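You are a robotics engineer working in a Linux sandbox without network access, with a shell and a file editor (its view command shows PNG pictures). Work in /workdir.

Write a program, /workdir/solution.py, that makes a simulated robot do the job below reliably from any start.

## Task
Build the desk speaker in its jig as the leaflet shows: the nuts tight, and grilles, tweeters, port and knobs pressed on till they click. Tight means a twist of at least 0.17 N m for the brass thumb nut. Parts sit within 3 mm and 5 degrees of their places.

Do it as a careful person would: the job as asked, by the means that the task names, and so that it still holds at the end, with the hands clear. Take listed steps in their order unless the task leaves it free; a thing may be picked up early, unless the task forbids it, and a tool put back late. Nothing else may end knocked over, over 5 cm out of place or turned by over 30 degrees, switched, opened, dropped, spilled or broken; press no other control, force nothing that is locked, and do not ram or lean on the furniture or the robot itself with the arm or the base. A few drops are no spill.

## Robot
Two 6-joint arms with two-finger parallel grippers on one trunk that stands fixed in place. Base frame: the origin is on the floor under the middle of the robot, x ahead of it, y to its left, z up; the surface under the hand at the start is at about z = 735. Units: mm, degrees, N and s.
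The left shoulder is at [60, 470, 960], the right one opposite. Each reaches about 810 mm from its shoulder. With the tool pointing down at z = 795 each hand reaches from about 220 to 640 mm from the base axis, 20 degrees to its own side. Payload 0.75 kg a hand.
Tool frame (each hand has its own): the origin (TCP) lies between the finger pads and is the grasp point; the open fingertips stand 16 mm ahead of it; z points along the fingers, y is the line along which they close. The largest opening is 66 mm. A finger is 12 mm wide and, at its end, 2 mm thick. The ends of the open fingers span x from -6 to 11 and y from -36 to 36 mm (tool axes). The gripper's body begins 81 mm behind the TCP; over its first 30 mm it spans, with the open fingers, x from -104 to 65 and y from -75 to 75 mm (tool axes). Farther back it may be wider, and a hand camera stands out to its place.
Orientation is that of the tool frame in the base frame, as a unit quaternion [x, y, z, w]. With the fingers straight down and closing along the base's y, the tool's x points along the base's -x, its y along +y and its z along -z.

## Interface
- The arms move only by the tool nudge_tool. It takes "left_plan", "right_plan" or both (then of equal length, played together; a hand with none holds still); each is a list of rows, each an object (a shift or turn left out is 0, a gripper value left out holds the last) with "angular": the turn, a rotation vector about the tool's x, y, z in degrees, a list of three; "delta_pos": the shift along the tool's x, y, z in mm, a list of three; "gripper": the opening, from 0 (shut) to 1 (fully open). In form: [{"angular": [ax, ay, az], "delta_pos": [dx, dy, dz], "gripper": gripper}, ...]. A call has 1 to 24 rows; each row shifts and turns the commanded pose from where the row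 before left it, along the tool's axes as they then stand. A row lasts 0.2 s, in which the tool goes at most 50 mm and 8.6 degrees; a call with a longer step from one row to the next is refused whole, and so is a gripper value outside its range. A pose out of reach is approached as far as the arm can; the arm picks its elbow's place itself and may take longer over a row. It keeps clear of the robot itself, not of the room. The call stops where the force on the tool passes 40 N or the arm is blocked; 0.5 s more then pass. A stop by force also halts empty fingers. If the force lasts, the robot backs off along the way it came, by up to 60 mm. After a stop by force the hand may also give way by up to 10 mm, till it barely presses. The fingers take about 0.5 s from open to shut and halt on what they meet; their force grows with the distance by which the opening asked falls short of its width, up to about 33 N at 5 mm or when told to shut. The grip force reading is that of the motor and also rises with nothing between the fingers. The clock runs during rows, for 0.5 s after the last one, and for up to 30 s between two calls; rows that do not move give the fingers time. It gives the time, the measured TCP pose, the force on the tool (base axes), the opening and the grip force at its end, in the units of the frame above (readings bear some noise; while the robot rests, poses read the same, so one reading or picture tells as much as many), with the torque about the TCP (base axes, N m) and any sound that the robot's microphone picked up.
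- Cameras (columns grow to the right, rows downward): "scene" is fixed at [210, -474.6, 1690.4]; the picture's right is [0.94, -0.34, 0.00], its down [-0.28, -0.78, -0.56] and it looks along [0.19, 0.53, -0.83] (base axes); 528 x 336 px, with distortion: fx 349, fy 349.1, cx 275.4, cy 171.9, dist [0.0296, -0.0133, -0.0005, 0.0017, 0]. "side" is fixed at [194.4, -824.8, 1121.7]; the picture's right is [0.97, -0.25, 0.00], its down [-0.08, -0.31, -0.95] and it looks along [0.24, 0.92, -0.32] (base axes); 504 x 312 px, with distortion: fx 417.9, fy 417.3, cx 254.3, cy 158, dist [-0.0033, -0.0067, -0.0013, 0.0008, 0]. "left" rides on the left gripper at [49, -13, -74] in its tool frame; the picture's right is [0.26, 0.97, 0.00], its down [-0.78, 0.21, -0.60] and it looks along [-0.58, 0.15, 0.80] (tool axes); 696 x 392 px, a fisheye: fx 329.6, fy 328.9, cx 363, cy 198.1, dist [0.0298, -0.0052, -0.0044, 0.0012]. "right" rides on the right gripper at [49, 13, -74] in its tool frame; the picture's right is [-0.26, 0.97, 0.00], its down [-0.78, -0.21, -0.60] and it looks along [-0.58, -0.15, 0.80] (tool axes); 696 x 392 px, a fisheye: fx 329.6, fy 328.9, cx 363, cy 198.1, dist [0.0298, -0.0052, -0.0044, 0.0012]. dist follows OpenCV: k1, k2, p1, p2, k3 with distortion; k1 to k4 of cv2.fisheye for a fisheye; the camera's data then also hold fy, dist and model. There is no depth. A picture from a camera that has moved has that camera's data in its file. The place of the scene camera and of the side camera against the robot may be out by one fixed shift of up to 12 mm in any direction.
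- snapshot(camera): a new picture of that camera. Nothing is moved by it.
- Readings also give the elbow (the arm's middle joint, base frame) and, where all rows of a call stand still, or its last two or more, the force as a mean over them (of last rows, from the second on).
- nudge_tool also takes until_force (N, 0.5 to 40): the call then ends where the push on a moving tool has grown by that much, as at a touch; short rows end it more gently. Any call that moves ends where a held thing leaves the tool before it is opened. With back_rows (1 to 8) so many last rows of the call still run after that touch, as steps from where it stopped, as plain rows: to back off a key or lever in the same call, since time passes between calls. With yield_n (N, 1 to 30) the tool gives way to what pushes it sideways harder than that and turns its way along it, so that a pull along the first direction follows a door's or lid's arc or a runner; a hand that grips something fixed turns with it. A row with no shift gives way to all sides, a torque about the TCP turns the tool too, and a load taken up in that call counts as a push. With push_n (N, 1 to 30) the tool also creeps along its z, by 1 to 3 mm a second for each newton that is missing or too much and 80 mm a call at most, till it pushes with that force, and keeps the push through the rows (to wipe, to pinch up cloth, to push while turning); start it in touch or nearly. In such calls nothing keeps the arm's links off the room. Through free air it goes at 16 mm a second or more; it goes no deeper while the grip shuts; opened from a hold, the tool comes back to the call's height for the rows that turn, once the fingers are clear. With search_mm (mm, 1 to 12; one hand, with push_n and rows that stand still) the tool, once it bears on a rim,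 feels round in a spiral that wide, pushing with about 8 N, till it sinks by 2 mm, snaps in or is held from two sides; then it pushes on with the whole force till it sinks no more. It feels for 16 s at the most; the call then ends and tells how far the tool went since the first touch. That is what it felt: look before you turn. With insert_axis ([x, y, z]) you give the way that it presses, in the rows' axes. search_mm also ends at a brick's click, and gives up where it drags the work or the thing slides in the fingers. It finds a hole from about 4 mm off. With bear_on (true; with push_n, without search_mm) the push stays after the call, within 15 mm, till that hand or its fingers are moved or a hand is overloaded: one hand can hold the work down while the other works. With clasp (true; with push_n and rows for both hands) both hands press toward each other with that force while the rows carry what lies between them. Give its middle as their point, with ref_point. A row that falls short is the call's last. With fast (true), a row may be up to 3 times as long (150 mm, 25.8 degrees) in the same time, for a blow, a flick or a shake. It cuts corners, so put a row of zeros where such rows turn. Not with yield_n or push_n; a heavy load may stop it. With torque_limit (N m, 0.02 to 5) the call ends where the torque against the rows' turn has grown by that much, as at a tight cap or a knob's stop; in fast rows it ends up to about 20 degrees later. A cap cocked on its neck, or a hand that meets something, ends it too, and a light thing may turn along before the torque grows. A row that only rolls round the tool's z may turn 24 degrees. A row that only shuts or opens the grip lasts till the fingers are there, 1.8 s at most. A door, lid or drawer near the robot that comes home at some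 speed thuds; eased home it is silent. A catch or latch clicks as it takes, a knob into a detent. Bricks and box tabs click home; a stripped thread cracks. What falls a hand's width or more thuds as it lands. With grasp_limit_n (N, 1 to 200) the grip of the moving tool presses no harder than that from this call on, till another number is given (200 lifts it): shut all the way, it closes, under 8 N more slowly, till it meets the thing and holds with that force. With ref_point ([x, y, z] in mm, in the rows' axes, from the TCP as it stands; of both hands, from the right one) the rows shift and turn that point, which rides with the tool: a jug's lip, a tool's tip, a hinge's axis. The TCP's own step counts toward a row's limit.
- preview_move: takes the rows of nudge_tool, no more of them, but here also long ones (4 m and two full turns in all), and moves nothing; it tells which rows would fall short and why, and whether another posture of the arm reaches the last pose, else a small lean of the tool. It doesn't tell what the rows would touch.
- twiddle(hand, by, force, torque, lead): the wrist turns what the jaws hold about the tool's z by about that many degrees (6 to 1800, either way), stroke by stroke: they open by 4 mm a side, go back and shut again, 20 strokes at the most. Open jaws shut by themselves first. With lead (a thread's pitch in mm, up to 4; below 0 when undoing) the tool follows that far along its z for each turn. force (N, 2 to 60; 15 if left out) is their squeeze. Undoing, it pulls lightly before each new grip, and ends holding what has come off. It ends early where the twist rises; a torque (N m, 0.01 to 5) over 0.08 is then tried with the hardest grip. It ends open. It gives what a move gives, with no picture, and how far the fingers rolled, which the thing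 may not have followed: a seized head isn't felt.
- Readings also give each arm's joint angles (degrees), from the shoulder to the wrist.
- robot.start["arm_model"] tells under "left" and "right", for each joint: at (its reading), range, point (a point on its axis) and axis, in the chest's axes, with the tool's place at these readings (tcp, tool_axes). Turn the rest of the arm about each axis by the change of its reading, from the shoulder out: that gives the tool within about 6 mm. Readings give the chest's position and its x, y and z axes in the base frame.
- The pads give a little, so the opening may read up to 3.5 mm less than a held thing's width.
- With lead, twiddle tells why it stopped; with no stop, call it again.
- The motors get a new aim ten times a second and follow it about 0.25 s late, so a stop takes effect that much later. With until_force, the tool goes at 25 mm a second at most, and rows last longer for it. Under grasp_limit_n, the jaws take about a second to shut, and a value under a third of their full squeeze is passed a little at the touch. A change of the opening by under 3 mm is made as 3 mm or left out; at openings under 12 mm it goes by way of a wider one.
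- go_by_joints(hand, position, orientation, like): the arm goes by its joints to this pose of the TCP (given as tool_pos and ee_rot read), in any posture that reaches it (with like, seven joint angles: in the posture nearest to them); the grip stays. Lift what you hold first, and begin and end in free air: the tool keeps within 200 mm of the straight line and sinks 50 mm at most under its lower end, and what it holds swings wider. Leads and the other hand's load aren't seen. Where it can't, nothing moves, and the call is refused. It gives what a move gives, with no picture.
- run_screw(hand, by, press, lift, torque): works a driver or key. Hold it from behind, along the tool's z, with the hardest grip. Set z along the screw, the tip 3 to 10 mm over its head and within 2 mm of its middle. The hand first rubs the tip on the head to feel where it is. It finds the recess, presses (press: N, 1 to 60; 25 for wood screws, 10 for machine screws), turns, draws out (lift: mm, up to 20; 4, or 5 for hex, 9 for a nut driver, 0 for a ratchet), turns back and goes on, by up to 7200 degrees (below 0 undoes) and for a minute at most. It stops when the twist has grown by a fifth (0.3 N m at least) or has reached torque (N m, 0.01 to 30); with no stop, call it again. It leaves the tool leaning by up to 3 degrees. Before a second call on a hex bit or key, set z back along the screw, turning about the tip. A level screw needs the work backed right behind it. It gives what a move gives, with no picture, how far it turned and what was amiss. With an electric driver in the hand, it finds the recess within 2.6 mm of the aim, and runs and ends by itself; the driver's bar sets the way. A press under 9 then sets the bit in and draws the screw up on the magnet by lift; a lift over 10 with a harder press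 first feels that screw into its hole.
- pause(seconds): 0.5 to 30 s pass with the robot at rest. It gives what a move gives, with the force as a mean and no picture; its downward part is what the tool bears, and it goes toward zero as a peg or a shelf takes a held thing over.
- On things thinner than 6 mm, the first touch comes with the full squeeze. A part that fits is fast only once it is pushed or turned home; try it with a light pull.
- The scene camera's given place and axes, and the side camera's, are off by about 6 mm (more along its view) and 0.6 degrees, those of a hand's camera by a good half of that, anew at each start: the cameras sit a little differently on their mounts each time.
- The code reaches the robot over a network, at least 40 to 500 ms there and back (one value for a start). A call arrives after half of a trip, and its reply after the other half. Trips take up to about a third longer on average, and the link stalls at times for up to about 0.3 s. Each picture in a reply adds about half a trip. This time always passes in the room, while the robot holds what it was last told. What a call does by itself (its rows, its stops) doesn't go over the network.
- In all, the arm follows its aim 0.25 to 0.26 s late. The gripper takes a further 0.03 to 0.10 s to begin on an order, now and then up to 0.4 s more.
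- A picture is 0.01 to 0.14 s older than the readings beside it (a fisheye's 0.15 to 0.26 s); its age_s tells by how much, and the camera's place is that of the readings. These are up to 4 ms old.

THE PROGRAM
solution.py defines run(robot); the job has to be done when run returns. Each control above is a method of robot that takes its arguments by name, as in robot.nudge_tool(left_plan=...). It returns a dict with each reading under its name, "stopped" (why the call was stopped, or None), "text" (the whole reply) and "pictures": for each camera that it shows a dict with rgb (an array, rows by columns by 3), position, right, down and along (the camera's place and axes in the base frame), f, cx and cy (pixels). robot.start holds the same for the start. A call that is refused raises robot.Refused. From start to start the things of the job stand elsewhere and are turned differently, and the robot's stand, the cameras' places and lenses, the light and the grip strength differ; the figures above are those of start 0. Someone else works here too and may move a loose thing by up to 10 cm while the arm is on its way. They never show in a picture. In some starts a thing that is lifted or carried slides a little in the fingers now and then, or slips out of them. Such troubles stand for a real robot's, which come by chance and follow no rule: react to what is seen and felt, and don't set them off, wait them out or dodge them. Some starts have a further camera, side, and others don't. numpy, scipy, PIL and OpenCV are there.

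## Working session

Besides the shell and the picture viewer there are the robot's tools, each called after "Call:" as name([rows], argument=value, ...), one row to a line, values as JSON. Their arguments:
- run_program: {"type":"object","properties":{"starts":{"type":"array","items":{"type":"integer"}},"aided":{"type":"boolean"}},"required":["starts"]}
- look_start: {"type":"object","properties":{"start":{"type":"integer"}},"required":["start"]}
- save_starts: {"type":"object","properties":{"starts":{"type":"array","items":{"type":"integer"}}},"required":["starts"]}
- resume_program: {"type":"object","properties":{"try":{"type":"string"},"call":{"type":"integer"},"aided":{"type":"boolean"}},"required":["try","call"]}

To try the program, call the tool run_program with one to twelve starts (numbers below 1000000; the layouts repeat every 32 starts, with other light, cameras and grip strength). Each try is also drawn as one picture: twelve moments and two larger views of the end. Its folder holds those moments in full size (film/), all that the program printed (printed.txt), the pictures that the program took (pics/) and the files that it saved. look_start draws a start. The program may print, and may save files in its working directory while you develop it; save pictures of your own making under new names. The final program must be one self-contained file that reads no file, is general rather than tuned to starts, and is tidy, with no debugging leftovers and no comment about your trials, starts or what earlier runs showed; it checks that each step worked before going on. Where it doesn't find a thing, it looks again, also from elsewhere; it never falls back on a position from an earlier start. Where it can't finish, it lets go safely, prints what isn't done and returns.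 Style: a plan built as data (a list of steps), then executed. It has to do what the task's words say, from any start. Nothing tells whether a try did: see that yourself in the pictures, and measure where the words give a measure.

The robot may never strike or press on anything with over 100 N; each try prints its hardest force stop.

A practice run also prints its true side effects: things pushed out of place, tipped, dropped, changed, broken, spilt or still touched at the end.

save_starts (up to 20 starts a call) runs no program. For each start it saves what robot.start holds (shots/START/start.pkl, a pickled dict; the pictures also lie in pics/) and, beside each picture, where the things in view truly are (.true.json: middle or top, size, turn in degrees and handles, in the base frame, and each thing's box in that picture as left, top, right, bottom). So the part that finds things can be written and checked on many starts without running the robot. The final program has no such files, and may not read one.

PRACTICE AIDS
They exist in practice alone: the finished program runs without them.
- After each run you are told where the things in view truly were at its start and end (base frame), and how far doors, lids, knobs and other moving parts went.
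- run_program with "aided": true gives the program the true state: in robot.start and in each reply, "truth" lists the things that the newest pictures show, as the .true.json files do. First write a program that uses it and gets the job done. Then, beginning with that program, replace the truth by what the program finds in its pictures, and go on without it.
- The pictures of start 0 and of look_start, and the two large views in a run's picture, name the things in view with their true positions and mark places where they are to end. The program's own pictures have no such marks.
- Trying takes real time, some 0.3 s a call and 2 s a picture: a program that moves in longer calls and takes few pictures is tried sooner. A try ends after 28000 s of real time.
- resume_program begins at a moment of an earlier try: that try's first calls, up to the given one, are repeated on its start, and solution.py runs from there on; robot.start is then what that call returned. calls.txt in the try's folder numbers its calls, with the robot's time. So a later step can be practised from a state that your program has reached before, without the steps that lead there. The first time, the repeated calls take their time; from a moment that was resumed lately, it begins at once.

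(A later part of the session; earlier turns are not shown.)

View /workdir/tmp/a.png

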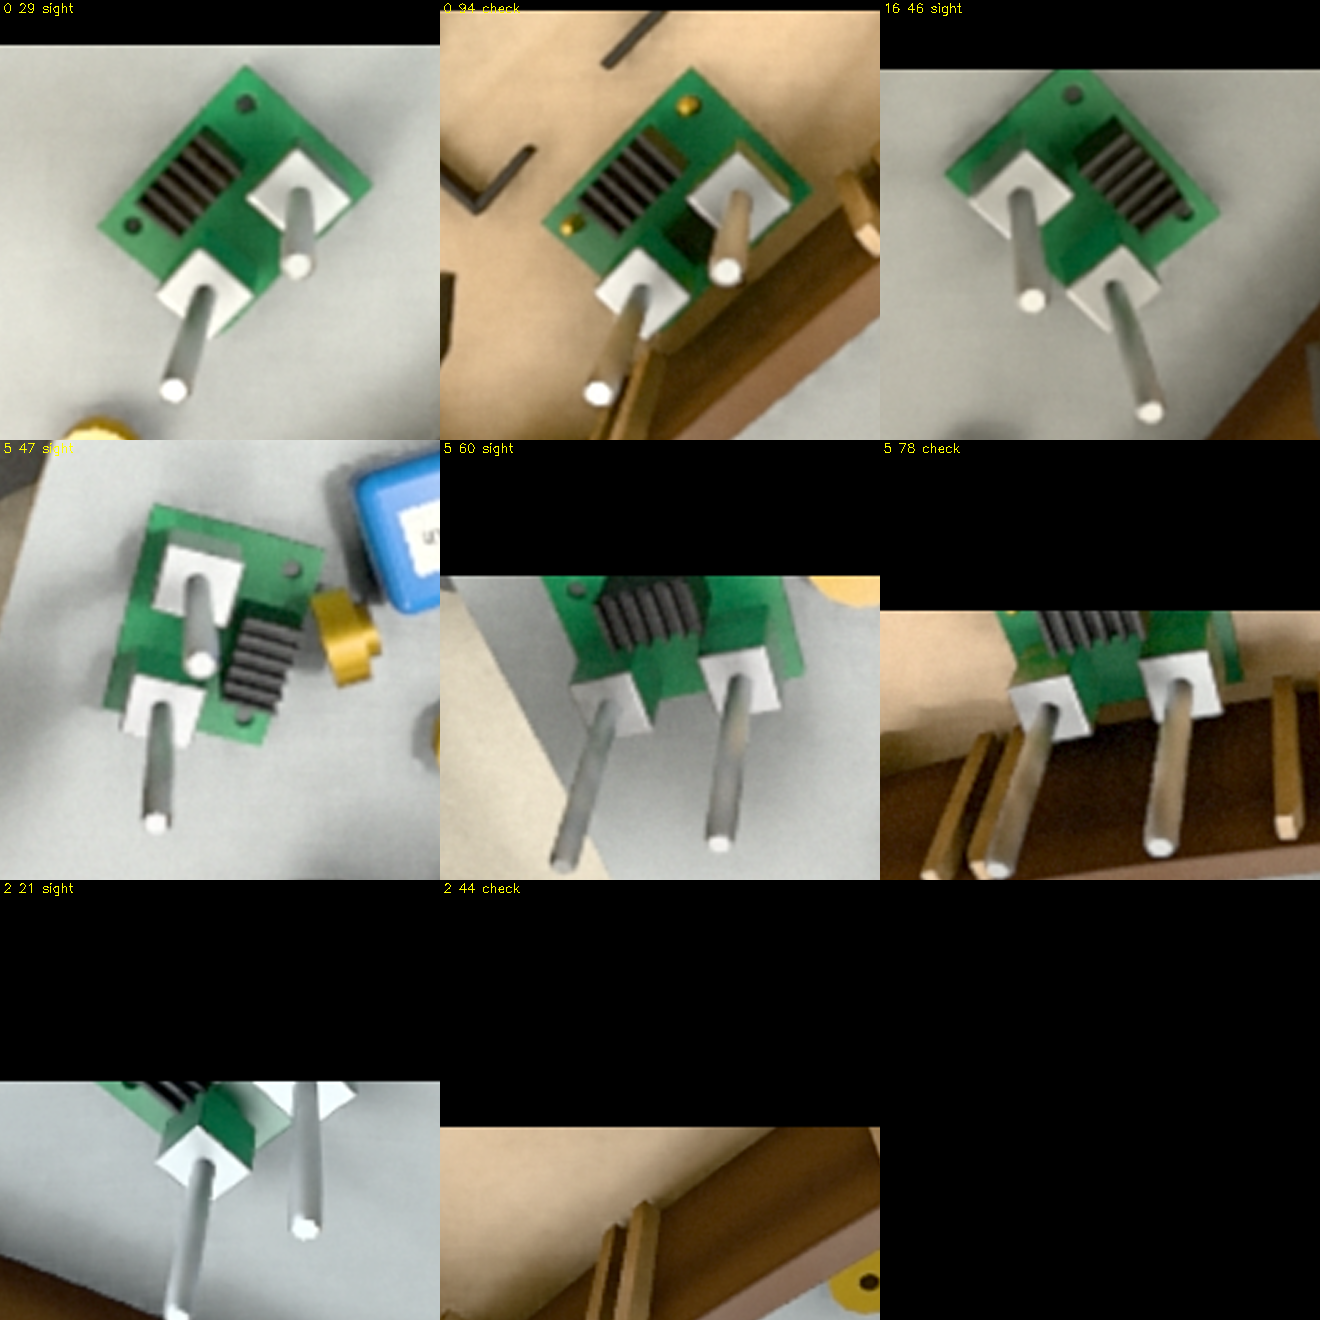

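```bash
cd /workdir; wc -l src/*; cat src/a_base.py src/b_shape.py src/c_view.py
```

```text
   95 src/a_base.py
  141 src/b_shape.py
  156 src/c_view.py
  159 src/d_models.py
  159 src/e_kin.py
   90 src/f_find.py
  249 src/g_arms.py
  167 src/h_bench.py
   99 src/i_plan.py
  279 src/j_work.py
   40 src/k_run.py
 1634 total
import cv2
import numpy as np
from scipy.spatial.transform import Rotation

cv2.setNumThreads(1)

# ---------------------------------------------------------------------------------------------
# Poses: 4 x 4 matrices, millimetres and degrees
# ---------------------------------------------------------------------------------------------

UP = np.array([0.0, 0.0, 1.0])
TABLE = 735.0


def rot_y(angle):
    c, s = np.cos(np.radians(angle)), np.sin(np.radians(angle))
    return np.array([[c, 0, s], [0, 1, 0], [-s, 0, c]])


def rot_z(angle):
    c, s = np.cos(np.radians(angle)), np.sin(np.radians(angle))
    return np.array([[c, -s, 0], [s, c, 0], [0, 0, 1]])


def rot(vector):
    return cv2.Rodrigues(np.radians(np.asarray(vector, float)))[0]


def rotvec(R):
    return Rotation.from_matrix(R).as_rotvec(degrees=True)


def pose(p=(0, 0, 0), R=None):
    T = np.eye(4)
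    T[:3, 3] = p
    if R is not None:
        T[:3, :3] = R
    return T


def upright(x, y, z, yaw=0.0):
    return pose((x, y, z), rot_z(yaw))


def inv(T):
    return pose(-T[:3, :3].T @ T[:3, 3], T[:3, :3].T)


def apply(T, points):
    return np.asarray(points, float) @ T[:3, :3].T + T[:3, 3]


def shifted(T, by):
    return pose(T[:3, 3] + by, T[:3, :3])


def lifted(T, height):
    return shifted(T, height * UP)


def turned(T, R, pivot):
    return pose(pivot + R @ (T[:3, 3] - pivot), R @ T[:3, :3])


def twisted(T, twist, pivot):
    """T turned by twist[3:] about the pivot, then shifted by twist[:3]."""
    return shifted(turned(T, rot(twist[3:]), pivot), twist[:3])


def twist_between(A, B, pivot):
    """The twist about the pivot that takes A to B."""
    D = B @ inv(A)
    return np.r_[apply(D, pivot) - pivot, rotvec(D[:3, :3])]


def yaw_of(T):
    return np.degrees(np.arctan2(T[1, 0] - T[0, 1], T[0, 0] + T[1, 1]))


def tilt_of(T):
    return np.degrees(np.arccos(np.clip(T[2, 2], -1, 1)))


def wrap(angle, period=360.0):
    return (angle + period / 2) % period - period / 2


def unit(v):
    return v / np.maximum(np.linalg.norm(v, axis=-1, keepdims=True), 1e-12)


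def distance(A, B):
    """The level distance between two poses."""
    return float(np.linalg.norm(A[:2, 3] - B[:2, 3]))


# ---------------------------------------------------------------------------------------------
# Shapes: coloured boxes and upright cylinders
# ---------------------------------------------------------------------------------------------

SIDE_SHADE = 0.55


def box(x, y, z, colour, edges=True):
    return "box", np.array([sorted(x), sorted(y), sorted(z)], float).T.ravel(), colour, edges


def cylinder(x, y, z, diameter, colour, edges=True):
    return "cylinder", np.array([x, y, z[0], diameter / 2, 0, z[1]], float), colour, edges


def spot(x, y, z, diameter, colour):
    """A hole or a round patch in a top face."""
    return cylinder(x, y, (z, z + 0.02), diameter, colour)


def span(middle, size):
    return middle - size / 2, middle + size / 2


class Shape:
    """A rigid thing made of solids, with points spread along its edges."""

    def __init__(self, solids, spacing=3.0):
        solids = sorted(solids, key=lambda solid: solid[0])
        self.solids = solids
        self.boxes = np.array([s[1] for s in solids if s[0] == "box"]).reshape(-1, 6)
        self.cylinders = np.array([s[1] for s in solids if s[0] == "cylinder"]).reshape(-1, 6)
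        self.colours = np.array([s[2] for s in solids], float)
        self.spacing = spacing
        rows = [np.c_[points, tangents, np.full(len(points), i)]
                for i, (kind, size, _, edges) in enumerate(solids) if edges
                for points, tangents in (self._box_edges if kind == "box" else self._rims)(size)]
        self.rigid_edges = np.vstack(rows + [np.zeros((0, 7))])
        ends = np.vstack([self.boxes[:, :3], self.boxes[:, 3:]] + [
            [[x - r, y - r, z0], [x + r, y + r, z1]] for x, y, z0, r, _, z1 in self.cylinders])
        self.low, self.high = ends.min(0), ends.max(0)

    def _spread(self, start, end):
        count = max(1, int(np.linalg.norm(end - start) / self.spacing))
        along = (np.arange(count) + 0.5)[:, None] / count
        return start + along * (end - start), np.tile(unit(end - start), (count, 1))

    def _box_edges(self, size):
        for axis in range(3):
            for a in (0, 3):
                for b in (0, 3):
                    i, j = (axis + 1) % 3, (axis + 2) % 3
                    start = size[:3].copy()
                    start[i], start[j] = size[i + a], size[j + b]
                    end = start.copy()
                    end[axis] = size[axis + 3]
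                    if end[axis] - start[axis] > 1.0:
                        yield self._spread(start, end)

    def _rims(self, size):
        x, y, z0, radius, _, z1 = size
        angle = np.linspace(0, 2 * np.pi, max(10, int(2 * np.pi * radius / self.spacing)), False)
        c, s = np.cos(angle), np.sin(angle)
        for z in (z1, z0) if z1 - z0 > 0.5 else (z1,):
            yield np.c_[x + radius * c, y + radius * s, z + 0 * c], np.c_[-s, c, 0 * c]

    def edges(self, eye):
        """Rows of point, tangent and solid, with the cylinders' outlines as seen from the eye."""
        rows = [self.rigid_edges]
        for i, (x, y, z0, radius, _, z1) in enumerate(self.cylinders, len(self.boxes)):
            away = np.hypot(eye[0] - x, eye[1] - y)
            if self.solids[i][3] and z1 - z0 > 2 and away > radius * 1.2:
                for side in (-1, 1):
                    a = np.arctan2(eye[1] - y, eye[0] - x) + side * np.arccos(radius / away)
                    foot = np.array([x + radius * np.cos(a), y + radius * np.sin(a), z0])
                    points, tangents = self._spread(foot, foot + (z1 - z0) * UP)
                    rows.append(np.c_[points, tangents, np.full(len(points), i)])
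        return np.vstack(rows)

    def cast(self, eye, rays):
        """How far each ray goes till it meets the shape, and the colour there."""
        reach = np.full(len(rays), np.inf)
        colour = np.zeros((len(rays), 3))
        inverse = 1 / np.where(np.abs(rays) < 1e-9, 1e-9, rays)
        a, b = (self.low - eye) * inverse, (self.high - eye) * inverse
        near = np.flatnonzero(np.minimum(a, b).max(1) <= np.maximum(a, b).min(1))
        if not len(near):
            return reach, colour
        rays, inverse = rays[near], inverse[near]

        def slab(table, axis):
            a = np.outer(inverse[:, axis], table[:, axis] - eye[axis])
            b = np.outer(inverse[:, axis], table[:, axis + 3] - eye[axis])
            return np.minimum(a, b), np.maximum(a, b)

        (x0, x1), (y0, y1) = slab(self.boxes, 0), slab(self.boxes, 1)
        offset = self.cylinders[:, :2] - eye[:2]
        flat = np.maximum((rays[:, :2] ** 2).sum(1), 1e-12)[:, None]
        middle = rays[:, :2] @ offset.T / flat
        half = middle ** 2 - ((offset ** 2).sum(1) - self.cylinders[:, 3] ** 2) / flat
        half = np.where(half > 0, np.sqrt(np.abs(half)), -1.0)
        side_in = np.hstack([np.maximum(x0, y0), middle - half])
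        side_out = np.hstack([np.minimum(x1, y1), middle + half])
        top_in, top_out = slab(np.vstack([self.boxes, self.cylinders]), 2)
        enter = np.maximum(side_in, top_in)
        enter[(enter > np.minimum(side_out, top_out)) | (enter < 0)] = np.inf
        first = np.arange(len(rays)), enter.argmin(1)
        reach[near] = enter[first]
        shade = np.where(top_in[first] > side_in[first], 1.0, SIDE_SHADE)
        colour[near] = self.colours[first[1]] * shade[:, None]
        return reach, colour

    def seen(self, view, T, others=(), most=500):
        """The edge points in sight, with the colour step that is expected across each."""
        rows = self.edges(apply(inv(T), view.eye))
        rows = rows[view.shows(view.project(apply(T, rows[:, :3])))]
        if len(rows) > 4 * most:
            rows = rows[np.linspace(0, len(rows) - 1, 4 * most).astype(int)]
        points = apply(T, rows[:, :3])
        pixels, normals = view.normals(points, rows[:, 3:6] @ T[:3, :3].T)
        rays = view.rays(np.vstack([pixels, pixels - 1.3 * normals, pixels + 1.3 * normals]))
        reach, colour, _ = cast_scene([(self, T), *others], view.eye, rays)
        reach, colour = reach.reshape(3, -1), colour.reshape(3, -1, 3)
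        step = colour[2] - colour[1]
        contrast = np.linalg.norm(step, axis=1) / (np.linalg.norm(colour[1] + colour[2], axis=1) + 1)
        seen = (reach[0] > np.linalg.norm(points - view.eye, axis=1) - 0.3) & (contrast > 0.06)
        return rows[seen], unit(step[seen])


def cast_scene(things, eye, rays):
    """Casts rays against (shape, pose) pairs and the table: their reach, colour and thing."""
    reach = np.where(rays[:, 2] < 0, (TABLE - 0.5 - eye[2]) / np.minimum(rays[:, 2], -1e-9), 1e5)
    colour = np.tile(np.array(GREY, float), (len(rays), 1))
    which = np.full(len(rays), -1)
    for i, (shape, T) in enumerate(things):
        far, seen = shape.cast(apply(inv(T), eye), rays @ T[:3, :3])
        nearer = far < reach + (30 if i == 0 else 0) * (which < 0)
        reach[nearer], colour[nearer], which[nearer] = far[nearer], seen[nearer], i
    return reach, colour, which


# ---------------------------------------------------------------------------------------------
# Pictures, and fitting shapes to their edges
# ---------------------------------------------------------------------------------------------

class Fit:
    """A fitted pose: how well it is pinned down, and what share of its edges was found."""

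    def __init__(self, T, information=None, share=0.0, count=0):
        self.T, self.information, self.share, self.count = T, information, share, count


class View:
    """One picture of a hand's fisheye camera, with the camera's pose T."""

    def __init__(self, picture, T):
        self.T = T
        self.image = cv2.GaussianBlur(picture["rgb"].astype(np.float32), (0, 0), 0.7)
        self.focal = np.array([picture["f"], picture.get("fy", picture["f"])])
        self.centre = np.array([picture["cx"], picture["cy"]])
        self.dist = np.asarray(picture["dist"], float)
        self.size = np.array(self.image.shape[1::-1])
        self.free = np.zeros(self.image.shape[:2], np.uint8)
        cv2.circle(self.free, tuple(int(c) for c in self.centre), int(1.08 * self.focal[0]), 1, -1)
        self.free[:3] = self.free[-3:] = self.free[:, :3] = self.free[:, -3:] = 0

    @property
    def eye(self):
        return self.T[:3, 3]

    def _bent(self, angle):
        return angle * np.polyval(np.r_[self.dist[::-1], 1], angle ** 2)

    def project(self, points):
        local = (points - self.eye) @ self.T[:3, :3]
        radius = np.maximum(np.hypot(local[..., 0], local[..., 1]), 1e-9)
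        angle = np.arctan2(radius, local[..., 2])
        bent = np.where(angle < 1.4, self._bent(angle), angle + 0.1)
        return self.centre + self.focal * local[..., :2] * (bent / radius)[..., None]

    def rays(self, pixels):
        flat = (np.asarray(pixels, float) - self.centre) / self.focal
        bent = np.maximum(np.linalg.norm(flat, axis=-1), 1e-9)
        angle = bent
        for _ in range(4):
            angle = angle + bent - self._bent(angle)
        local = np.concatenate([flat * (np.sin(angle) / bent)[..., None], np.cos(angle)[..., None]], -1)
        return local @ self.T[:3, :3].T

    def on_level(self, pixels, z):
        rays = self.rays(pixels)
        return self.eye + rays * ((z - self.eye[2]) / np.minimum(rays[..., 2:], -1e-3))

    def sample(self, pixels, image=None):
        image = self.image if image is None else image
        grid = np.asarray(pixels, np.float32).reshape(len(pixels), -1, 2)
        values = cv2.remap(image, grid, None, cv2.INTER_LINEAR, borderMode=cv2.BORDER_REPLICATE)
        return values.reshape(np.shape(pixels)[:-1] + image.shape[2:])

    def shows(self, pixels):
        u = np.clip(np.rint(pixels), 0, self.size - 1).astype(int)
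        return self.free[u[..., 1], u[..., 0]] > 0

    def hide(self, corners, margin=7):
        """Takes a convex piece of the hand out of what the picture is said to show."""
        along = np.linspace(0, 1, 6)[:, None, None, None]
        pixels = self.project((corners[:, None] * along + corners[None] * (1 - along)).reshape(-1, 3))
        hull = cv2.convexHull(np.rint(pixels).astype(np.int32))
        cv2.fillConvexPoly(self.free, hull, 0)
        cv2.polylines(self.free, [hull], True, 0, margin)

    def normals(self, points, tangents):
        pixels = self.project(points)
        along = unit(self.project(points + 0.1 * tangents) - pixels)
        return pixels, np.c_[-along[:, 1], along[:, 0]]

    def edge_offsets(self, pixels, normals, steps, reach):
        """How far along its normal each edge lies in the picture, and how marked it is."""
        offsets = np.arange(-reach - 1.5, reach + 1.6, 0.5)
        line = pixels[:, None] + offsets[None, :, None] * normals[:, None]
        aside = np.c_[normals[:, 1], -normals[:, 0]][:, None]
        profile = sum(self.sample(line + k * aside) for k in (-1.2, 0, 1.2)) / 3
        change = profile[:, 2:] - profile[:, :-2]
        size = np.linalg.norm(change, axis=2)
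        agreement = np.einsum("nkc,nc->nk", change, steps) / (size + 1e-3)
        slope = size * np.clip(0.25 + 1.5 * agreement, 0, 1) * self.shows(line[:, 1:-1])
        middle = slope[:, 1:-1]
        peak = (middle >= slope[:, :-2]) & (middle > slope[:, 2:])
        marked = middle / (np.linalg.norm(profile[:, 2:-2], axis=2) + 60)
        merit = np.minimum(marked, 0.1) * peak * np.exp(-0.8 * (offsets[2:-2] / reach) ** 2)
        i, k = np.arange(len(pixels)), merit.argmax(1)
        a, b, c = slope[i, k], slope[i, k + 1], slope[i, k + 2]
        fine = np.clip(0.25 * (c - a) / np.maximum(2 * b - a - c, 1e-6), -0.3, 0.3)
        return offsets[2:-2][k] + fine, marked[i, k] * peak[i, k]

    def fit(self, shape, start, leeway, pivot=None, others=(), reaches=(6, 3, 2), prior=None):
        """Moves the shape from its start pose onto the picture's edges.

        leeway: how far the pose may be from the prior, as a twist about the pivot."""
        prior = start if prior is None else prior
        pivot = prior[:3, 3] if pivot is None else pivot
        stiffness = np.diag(1 / np.square(leeway)) if np.ndim(leeway) == 1 else np.linalg.inv(leeway)
        twist = twist_between(prior, start, pivot)
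        for reach in reaches:
            T = twisted(prior, twist, pivot)
            rows, steps = shape.seen(self, T, others)
            if len(rows) < 6:
                return Fit(T)
            points = apply(T, rows[:, :3])
            pixels, normals = self.normals(points, rows[:, 3:6] @ T[:3, :3].T)
            offsets, marked = self.edge_offsets(pixels, normals, steps, reach)
            pull = np.stack([((self.project(points + 0.1 * e) - pixels) * normals).sum(1) * 10
                             for e in np.eye(3)], 1)
            J = np.hstack([pull, np.radians(np.cross(points - pivot - twist[:3], pull))])
            trust = np.clip((marked - 0.012) / 0.04, 0, 1) * min(1.0, 60 / len(rows))
            change = np.zeros(6)
            for scale in np.geomspace(reach, max(0.5, reach / 6), 7):
                weight = trust / (1 + ((offsets - J @ change) / scale) ** 2) ** 2 / max(0.5, reach / 6) ** 2
                information = J.T @ (J * weight[:, None])
                change = np.linalg.solve(information + stiffness, J.T @ (weight * offsets) - stiffness @ twist)
            twist = twist_between(prior, twisted(T, change, pivot + twist[:3]), pivot)
        found = (np.abs(offsets - J @ change) < 1.0) & (marked > 0.02)
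        return Fit(twisted(prior, twist, pivot), information, found.mean(), int(found.sum()))

    def best_shifts(self, shape, T, radius, others=(), count=1):
        """The shifts in the picture that lay most of the shape's edges on matching ones."""
        rows, steps = shape.seen(self, T, others, most=300)
        if len(rows) < 6:
            return []
        pick = np.linspace(0, len(rows) - 1, min(len(rows), 250)).astype(int)
        rows, steps = rows[pick], steps[pick]
        pixels, normals = self.normals(apply(T, rows[:, :3]), rows[:, 3:6] @ T[:3, :3].T)
        soft = cv2.GaussianBlur(self.image, (0, 0), 1.5)
        scale = (self.free / (np.linalg.norm(soft, axis=2) + 60))[..., None].astype(np.float32)
        slopes = np.dstack([np.gradient(soft, axis=1) * scale, np.gradient(soft, axis=0) * scale])
        slopes = np.pad(slopes, ((radius, radius), (radius, radius), (0, 0)))
        total = np.zeros((radius + 1, radius + 1), np.float32)
        for (u, v), normal, step in zip(np.rint(pixels).astype(int), normals, steps):
            patch = slopes[v:v + 2 * radius + 1:2, u:u + 2 * radius + 1:2]
            total += np.clip(patch @ np.outer(normal, step).ravel().astype(np.float32), -0.01, 0.03)
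        peaks = np.argwhere(total == cv2.dilate(total, np.ones((5, 5))))
        peaks = peaks[np.argsort(-total[tuple(peaks.T)])[:count]]
        return [(total[v, u] / len(rows) / 0.03, pixels.mean(0), 2.0 * np.array([u, v]) - radius)
                for v, u in peaks]

    def search(self, shape, prior, leeway, pivot, radius, others=(), variants=(), tries=2):
        """Fits a shape that may be far from its prior in the picture."""
        starts = []
        for T in (prior, *variants):
            for score, middle, shift in self.best_shifts(shape, T, radius, others, tries):
                a, b = self.rays([middle, middle + shift])
                starts.append((score, turned(T, rot(np.degrees(np.cross(a, b))), self.eye)))
        starts.sort(key=lambda start: -start[0])
        fits = [self.fit(shape, T, leeway, pivot, others, (12, 8, 5, 3, 2), prior) for _, T in starts[:tries]]
        return max(fits, key=lambda fit: fit.share, default=Fit(prior))
```

```bash
cd /workdir; cat src/d_models.py src/e_kin.py
```

```text
# ---------------------------------------------------------------------------------------------
# The kit. Each part's origin is the middle of its underside, its axes are the cabinet's when fitted
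# ---------------------------------------------------------------------------------------------

GREY, PLY, WALNUT, SHADOW = (165, 165, 162), (235, 190, 130), (125, 85, 55), (45, 35, 25)
BLACK, BRASS, SILVER, WHITE = (35, 33, 32), (215, 165, 45), (215, 215, 215), (235, 232, 222)
RED, GREEN, BLUE, FOAM = (200, 25, 28), (20, 125, 55), (15, 100, 200), (215, 200, 105)

CABINET_FOOT = TABLE - 0.7
FLOOR, RIM, FACE, STUD_TOP, SHAFT_TOP = 8.8, 69.7, 78.7, 87.0, 89.8
SIGNS = (1, -1)
STUDS = [(-50, 120), (50, 120), (-50, -120), (50, -120)]


def cabinet_solids():
    solids = [box((-61, 61), (-131, 131), (0, FLOOR), (200, 160, 110), False)]
    solids += [cylinder(x, y, (RIM, STUD_TOP), 5, SILVER) for x, y in STUDS]
    for s in SIGNS:
        solids += [box((s * 61, s * 70), (-140, 140), (0, RIM), WALNUT),
                   box((-61, 61), (s * 131, s * 140), (0, RIM), WALNUT),
                   box((s * 60.99, s * 61), (-131, 131), (FLOOR, FLOOR + 0.01), WALNUT),
                   box((-61, 61), (s * 130.99, s * 131), (FLOOR, FLOOR + 0.01), WALNUT),
                   cylinder(16, s * 21, (FLOOR, 17.7), 4, (170, 115, 20)),
                   box((-48.2, -3.8), (s * 33.9, s * 36.7), (FLOOR, 16.3), BLACK),
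                   box((-48.2, -45.4), (s * 14.4, s * 36.7), (FLOOR, 16.3), BLACK),
                   box((-6.6, -3.8), (s * 14.4, s * 36.7), (FLOOR, 16.3), BLACK)]
        for u in SIGNS:
            solids += [box((u * 39.3, u * 61), (s * 109.3, s * 131), (FLOOR, RIM), PLY)]
            solids += [box((u * 55.1, u * 61), (s * 42 + k * 3.4, s * 42 + k * 8.5), (FLOOR, 66.9), PLY)
                       for k in SIGNS]
    return solids


def baffle_solids():
    holes = [(-26, 0, 28)] + [(x, y, 6.3) for x, y in STUDS]
    for s in SIGNS:
        holes += [(-18, s * 78, 42), (38, s * 78, 24), (39, s * 16, 9)]
    return [box((-70, 70), (-140, 140), (0, 9), (245, 195, 125))] + [spot(x, y, 9, d, SHADOW) for x, y, d in holes]


def amplifier_solids():
    solids = [box((-22, 22), (-28, 28), (0, 2), GREEN), box((-18, -4), (-11, 11), (2, 17), BLACK)]
    for s in SIGNS:
        solids += [box((2, 18), span(s * 16, 16), (2, 26), (200, 205, 205)),
                   cylinder(10, s * 16, (26, 81), 6, (190, 190, 185)), spot(-13, s * 21, 2, 4.5, (90, 90, 80))]
    return solids


class Grip:
    """Where the fingertips go on a part, and how the hand may be turned there."""

    def __init__(self, point, width, yaws=(0,), leans=(0,), pitches=(0, 8, 16, 24, 32, 40, -10, -20, -30)):
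        self.point, self.width = np.array(point, float), width
        self.turns = [(yaw, pitch, lean) for yaw in yaws for pitch in pitches for lean in leans]

    def tool(self, yaw, pitch, lean):
        """The tool's pose in the part's axes, with the fingertips' lowest corner at the grip's height."""
        R = pointing(yaw, pitch, lean)
        return pose(self.point + TIP_HALF_WIDTH * abs(R[2, 0]) * UP - R @ TIP, R)


class Kind:
    """A sort of part. outline: the height and size of its plainest rim; period: its symmetry."""

    def __init__(self, name, solids, outline, colour, period, grips, spacing=2.0, foot=TABLE, weight=0.3, squeeze=200):
        self.name, self.shape, self.colour = name, Shape(solids, spacing), np.array(colour, float)
        self.level, self.size, self.period, self.grips = outline[0], outline[1:], period, grips
        self.foot, self.weight, self.squeeze = foot, weight, squeeze
        self.round = len(self.size) == 1
        self.height = self.shape.high[2]
        self.radius = self.size[0] / 2 if self.round else float(np.hypot(*self.shape.high[:2]))
        self.middle = self.height / 2 * UP


def round_kind(name, solids, level, diameter, colour, grip_height):
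    return Kind(name, solids, (level, diameter), colour, 15, [Grip((0, 0, grip_height), diameter)], 1.5)


CABINET = Kind("cabinet", cabinet_solids(), (RIM, 140, 280), (150, 110, 70), 180, [], 3.0)
BAFFLE = Kind("baffle", baffle_solids(), (9, 140, 280), PLY, 360, [Grip((-53.8, 0, -1), 32.5, (90, -90), pitches=(0, 8, 16, 24, 30))],
              3.0, foot=TABLE + 20, weight=2.0)
AMPLIFIER = Kind("amplifier", amplifier_solids(), (2, 44, 56), (70, 125, 85), 360, [
    Grip((10, s * 16, 64), 6, range(0, 360, 30)) for s in SIGNS])
BATTERY = Kind("battery", [box(span(0, 35), span(0, 64), (1, 18), BLUE),
                           box(span(0, 16), span(0, 50), (18, 19), WHITE)],
               (17, 37, 66), (100, 150, 210), 180, [Grip((0, 0, 10), 37, (90,), (-9, -6, 6, 9))], weight=0.9)
DIVIDER = Kind("divider", [box(span(0, 120.8), span(0, 6), (0, 60), PLY)], (60, 120.8, 6), PLY, 180, [
    Grip((x, 0, 45), 6) for x in (0, 15, -15, 30, -30)], foot=TABLE + 5)
PAD = Kind("pad", [box(span(0, 78), span(0, 46), (0, 28), FOAM)], (28, 78, 46), FOAM, 180, [
    Grip((x, 0, 17), 46, leans=(-3, 0, 3)) for x in (0, 14, -14)], 3.0, weight=0.0, squeeze=6)
NUT = round_kind("nut", [cylinder(0, 0, (0, 3.4), 12, BRASS, False), cylinder(0, 0, (3.4, 12.5), 24.6, BRASS),
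                         spot(0, 0, 12.5, 5.4, SHADOW)], 12.5, 24.6, BRASS, 3.5)
DRIVER = round_kind("driver", [cylinder(0, 0, (0, 11), 31, BLACK), cylinder(0, 0, (11, 16), 33, BLACK, False),
                               cylinder(0, 0, (16, 21), 38, BLACK, False), cylinder(0, 0, (21, 29), 51, SILVER)],
                    29, 51, SILVER, 22.5)
GRILLE = round_kind("grille", [cylinder(0, 0, (0, 15), 58.5, (45, 45, 45))], 15, 58.5, (60, 60, 60), 4.0)
TWEETER = round_kind("tweeter", [cylinder(0, 0, (0, 11), 22.5, BLACK), cylinder(0, 0, (11, 19.5), 32.5, SILVER),
                                 spot(0, 0, 19.5, 21, (70, 68, 68))], 19.5, 32.5, (130, 130, 130), 12.5)
PORT = round_kind("port", [cylinder(0, 0, (0, 35), 26.5, BLACK), cylinder(0, 0, (35, 42), 36, (50, 48, 46)),
                           spot(0, 0, 42, 27, (12, 12, 12))], 42, 36, BLACK, 36.5)
KNOB = round_kind("knob", [cylinder(0, 0, (0, 15.7), 20, RED)], 15.7, 20, RED, 5.0)

RACK_SLOTS = (22, -22)
RACK = Shape([box(span(0, 84), (y + s * 3.5, y + s * 13), (-5, 18), WALNUT, False) for s in SIGNS for y in RACK_SLOTS])
FULL_RACK = Kind("divider rack", RACK.solids + [box(span(0, 120.8), span(y, 6), (0, 60), PLY) for y in RACK_SLOTS],
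                 (60, 120.8, 50), (150, 115, 70), 180, [], 3.0, foot=DIVIDER.foot)
REST = Shape([box(span(0, 140), span(0, 280), (-20, -0.1), GREY)])
JIG = Shape([box((u * 45, u * 95), (s * 115, s * 165), (0, 20), PLY) for u in SIGNS for s in SIGNS])

# ---------------------------------------------------------------------------------------------
# The hand, in tool axes
# ---------------------------------------------------------------------------------------------

FULL_OPENING = 66.0
TIP = np.array([4.5, 0.0, 14.5])
TIP_HALF_WIDTH = 5.0
# Sections through a finger: z, its two ends along x, and its two faces outward of the opening.
FINGER = [(14.3, (-0.5, 9.5), (0.0, 1.8)), (-38.0, (-19.0, 20.1), (4.8, 22.9)),
          (-50.0, (-23.5, 28.0), (5.0, 36.0)), (-81.0, (-34.0, 30.0), (6.0, 38.0))]
HAND_BOXES = [((-104, 65), (-75, 75), (-140, -81)), ((33, 68), (-35, 35), (-90, -66))]


def finger_pieces(width):
    """The corners of the convex pieces of both fingers."""
    return [np.array([(x, s * (width / 2 + y), z) for z, xs, ys in pair for x in xs for y in ys])
            for s in SIGNS for pair in zip(FINGER, FINGER[1:])]


class FingerOutline:
    """The dark outline of the open fingers, as a hand's own camera sees it."""

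    def __init__(self, width):
        (z0, x0, y0), (z1, x1, y1) = FINGER[:2]
        lines = [((x1[0], y1[0], z1), (x0[0], y0[0], z0), 18), ((x0[0], y0[0], z0), (x0[1], y0[0], z0), 4),
                 ((x0[1], y0[1] * 0.7, z0), (x1[1], y1[1], z1), 22)]
        rows = []
        for s in SIGNS:
            for start, end, count in lines:
                start, end = ((np.add(p, (0, width / 2, 0))) * (1, s, 1) for p in (start, end))
                along = np.linspace(0, 1, count + 2)[1:-1, None]
                rows.append(np.c_[start + along * (end - start), np.tile(-s * unit(end - start), (count, 1))])
        self.rows = np.vstack(rows)

    def seen(self, view, T, others=(), most=None):
        return self.rows, unit(np.ones((len(self.rows), 3)))


def hand_points(width):
    """Points spread over the fingers and over the underside of the hand's body."""
    points = []
    for (z0, xs0, ys0), (z1, xs1, ys1) in zip(FINGER, FINGER[1:]):
        for s in np.linspace(0, 1, int((z0 - z1) / 3.5)):
            xs, ys = np.add(xs0, s * np.subtract(xs1, xs0)), np.add(ys0, s * np.subtract(ys1, ys0))
            points += [(x, sign * (width / 2 + y), z0 + s * (z1 - z0))
                       for x in np.linspace(*xs, 5) for y in ys for sign in SIGNS]
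    for xs, ys, zs in HAND_BOXES:
        points += [(x, y, zs[1]) for x in np.linspace(*xs, 12) for y in np.linspace(*ys, 10)]
    return np.array(points)

# ---------------------------------------------------------------------------------------------
# The arms' geometry, and what the cameras teach about where the hands truly are
# ---------------------------------------------------------------------------------------------

SIDES = ("left", "right")
SHOULDER = {"left": np.array([60.0, 470.0, 960.0]), "right": np.array([60.0, -470.0, 960.0])}
UPPER_ARM, FOREARM, HAND = np.array([59.55, 0.0, 300.0]), 300.0, 199.7
LONGEST_STRETCH, STRAIGHTEST_ELBOW = 603.0, 35.0
JOINT_SIGNS = {"left": np.array([-1, 1, 1, -1, 1, -1]), "right": np.ones(6)}
FINGERS_DOWN = np.diag([-1.0, 1.0, -1.0])


def pointing(yaw=0.0, pitch=0.0, lean=0.0):
    """Fingers down, pitched away from the camera's side, leaning along the closing line."""
    return rot_z(yaw) @ rot((lean, 0, 0)) @ rot_y(-pitch) @ FINGERS_DOWN


def chain(side, q):
    """A point on each joint's axis, the axes, and the tool's pose."""
    waist = rot_z(q[0])
    upper = waist @ rot_y(q[1])
    fore = upper @ rot_y(q[2])
    rolled = fore @ rot_z(q[3])
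    bent = rolled @ rot_y(q[4])
    elbow = SHOULDER[side] + upper @ UPPER_ARM
    wrist = elbow + FOREARM * fore[:, 2]
    points = np.array([SHOULDER[side], SHOULDER[side], elbow, wrist, wrist, wrist])
    axes = np.array([UP, waist[:, 1], waist[:, 1], fore[:, 2], rolled[:, 1], bent[:, 2]])
    return points, axes, pose(wrist + HAND * bent[:, 2], bent @ rot_z(q[5]))


def wrist_of(T):
    return T[:3, 3] - HAND * T[:3, 2]


def stretch(side, T):
    return float(np.linalg.norm(wrist_of(T) - SHOULDER[side]))


def joints_of(side, T, longest=605.7):
    """The six joint angles that give the pose, or come nearest to it."""
    w = wrist_of(T) - SHOULDER[side]
    upper, crook = np.linalg.norm(UPPER_ARM), np.arctan2(UPPER_ARM[0], UPPER_ARM[2])
    cosine = (min(w @ w, longest ** 2) - upper ** 2 - FOREARM ** 2) / (2 * upper * FOREARM)
    bend = np.arccos(np.clip(cosine, -1, 1))
    lift = np.arctan2(np.hypot(w[0], w[1]), w[2]) - np.arctan2(FOREARM * np.sin(bend), upper + FOREARM * cosine)
    arm = np.degrees([np.arctan2(w[1], w[0]), lift - crook, bend + crook])
    M = (rot_z(arm[0]) @ rot_y(arm[1] + arm[2])).T @ T[:3, :3]
    hand = np.arctan2(M[1, 2], M[0, 2]), np.arccos(np.clip(M[2, 2], -1, 1)), np.arctan2(M[2, 1], -M[2, 0])
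    return np.r_[arm, np.degrees(hand)]


def jacobian(side, q, point):
    """How a point of the hand shifts (mm) and turns (degrees) for a degree of each joint."""
    points, axes, _ = chain(side, q)
    return np.vstack([np.radians(np.cross(axes, point - points)).T, axes.T])


def blended_joints(side, angles, T):
    """The joint angles that best agree with their own coarse readings and with the tool's read pose."""
    q = np.array(angles, float)[[0, 1, 3, 4, 5, 6]] * JOINT_SIGNS[side]
    tool = chain(side, q)[2]
    weights = 1 / np.array([0.06, 0.06, 0.06, 0.06, 0.06, 0.06])
    J = jacobian(side, q, tool[:3, 3]) * weights[:, None]
    return q + np.linalg.solve(J.T @ J + np.eye(6) / 0.035 ** 2, J.T @ (twist_between(tool, T, tool[:3, 3]) * weights))


def weight_torques(side, q):
    """The torque (N m) of the arm's own weight about each joint."""
    points, axes, tool = chain(side, q)
    centres = np.array([(points[1] + 2 * points[2]) / 3, (points[2] + points[3]) / 2, apply(tool, (-15, 0, -115))])
    masses = np.array([0.8, 0.75, 0.9]) * (np.array([1, 2, 5]) >= np.arange(6)[:, None])
    arms = masses @ centres - masses.sum(1)[:, None] * points
    return 0.00981 * (arms[:, 0] * axes[:, 1] - arms[:, 1] * axes[:, 0])


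def picture_pose(picture):
    axes = np.array([picture["right"], picture["down"], picture["along"]], float).T
    return pose(picture["position"], Rotation.from_matrix(axes).as_matrix())


class Calibration:
    """A Kalman filter over each arm's joint offsets, its sag, its camera's turn, and the cabinet's place."""

    ARM_GUESS = [0, 0, 0, 0, 0, 0, 0, 0, -0.3, 0, -0.15, 0]
    ARM_DOUBT = [2.0, 1.5, 2.0, 2.0, 2.0, 2.0, 0.12, 0.2, 0.5, 0.3, 0.3, 0.3]
    MISFIT = np.diag(np.square([0.7, 0.7, 0.7, 0.15, 0.15, 0.15]))
    USUAL_TORQUES = np.array([7.5, 3.5, 0.15])

    def __init__(self):
        self.x = np.r_[self.ARM_GUESS * 2, 0.0, 0.0, 0.0]
        self.P = np.diag(np.square(self.ARM_DOUBT * 2 + [30.0, 30.0, 5.0]))
        self.mount = {}

    def _own(self, side, x=None):
        return (self.x if x is None else x)[12 * SIDES.index(side):][:12]

    def _errors(self, side, q, x=None):
        own = self._own(side, x)
        errors = own[:6].copy()
        errors[[1, 2, 4]] += own[6:9] * (weight_torques(side, q)[[1, 2, 4]] - self.USUAL_TORQUES)
        return errors

    def tool(self, side, q, x=None):
        """The true pose of the tool when the joints read q."""
        return chain(side, q + self._errors(side, q, x))[2]

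    def camera(self, side, q, x=None):
        return self.tool(side, q, x) @ turned(self.mount[side], rot(self._own(side, x)[9:]), TIP)

    def joints(self, side, T):
        """What the joints read when the tool is truly at T."""
        true = joints_of(side, T, LONGEST_STRETCH)
        return true - self._errors(side, true - self._errors(side, true))

    def longest(self, side):
        """How far the wrist truly is from the shoulder at the straightest that the elbow goes."""
        return stretch(side, chain(side, np.array([0, 0, STRAIGHTEST_ELBOW + self._own(side)[2], 0, 0, 0]))[2])

    def cabinet(self, x=None):
        x = self.x if x is None else x
        return upright(x[24], x[25], CABINET_FOOT, x[26])

    def _sighting(self, side, q, x, seen):
        camera = self.camera(side, q, x)
        return twist_between(self.cabinet(x), camera @ seen, camera[:3, 3])

    def _slopes(self, side, q, x, seen):
        now = self._sighting(side, q, x, seen)
        H = np.zeros((6, 27))
        for i in [*range(12 * SIDES.index(side), 12 * SIDES.index(side) + 12), 24, 25, 26]:
            H[:, i] = (self._sighting(side, q, x + 0.01 * np.eye(27)[i], seen) - now) * 100
        return now, H

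    def doubt(self, side, q):
        """The covariance of where the cabinet shows, as a twist about the camera."""
        H = self._slopes(side, q, self.x, inv(self.camera(side, q)) @ self.cabinet())[1]
        return H @ self.P @ H.T + self.MISFIT

    def learn(self, side, q, seen, information):
        """Takes in a sighting: the cabinet's pose in the camera's axes."""
        noise = np.linalg.inv(information + 1e-3 * np.eye(6)) + self.MISFIT
        x = self.x
        for _ in range(3):
            miss, H = self._slopes(side, q, x, seen)
            gain = self.P @ H.T @ np.linalg.inv(H @ self.P @ H.T + noise)
            x = self.x + gain @ (H @ (x - self.x) - miss)
        self.x, self.P = x, self.P - gain @ H @ self.P


def find_mount(picture, given):
    """The camera's true pose in tool axes, from where the open fingers show in its picture."""
    view, fingers = View(picture, given), FingerOutline(FULL_OPENING)
    starts = [pose((x, y, z)) for x in (0, -4, 4) for y in (0, -3, 3) for z in (-2, 2)]
    fits = [view.fit(fingers, start, [2.5, 2.5, 2.5, 0.25, 0.25, 0.25], view.eye, (), (12, 8, 5, 3, 2), pose())
            for start in starts]
    best = max(fits, key=lambda fit: fit.share)
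    return inv(best.T) @ given, best.share
```

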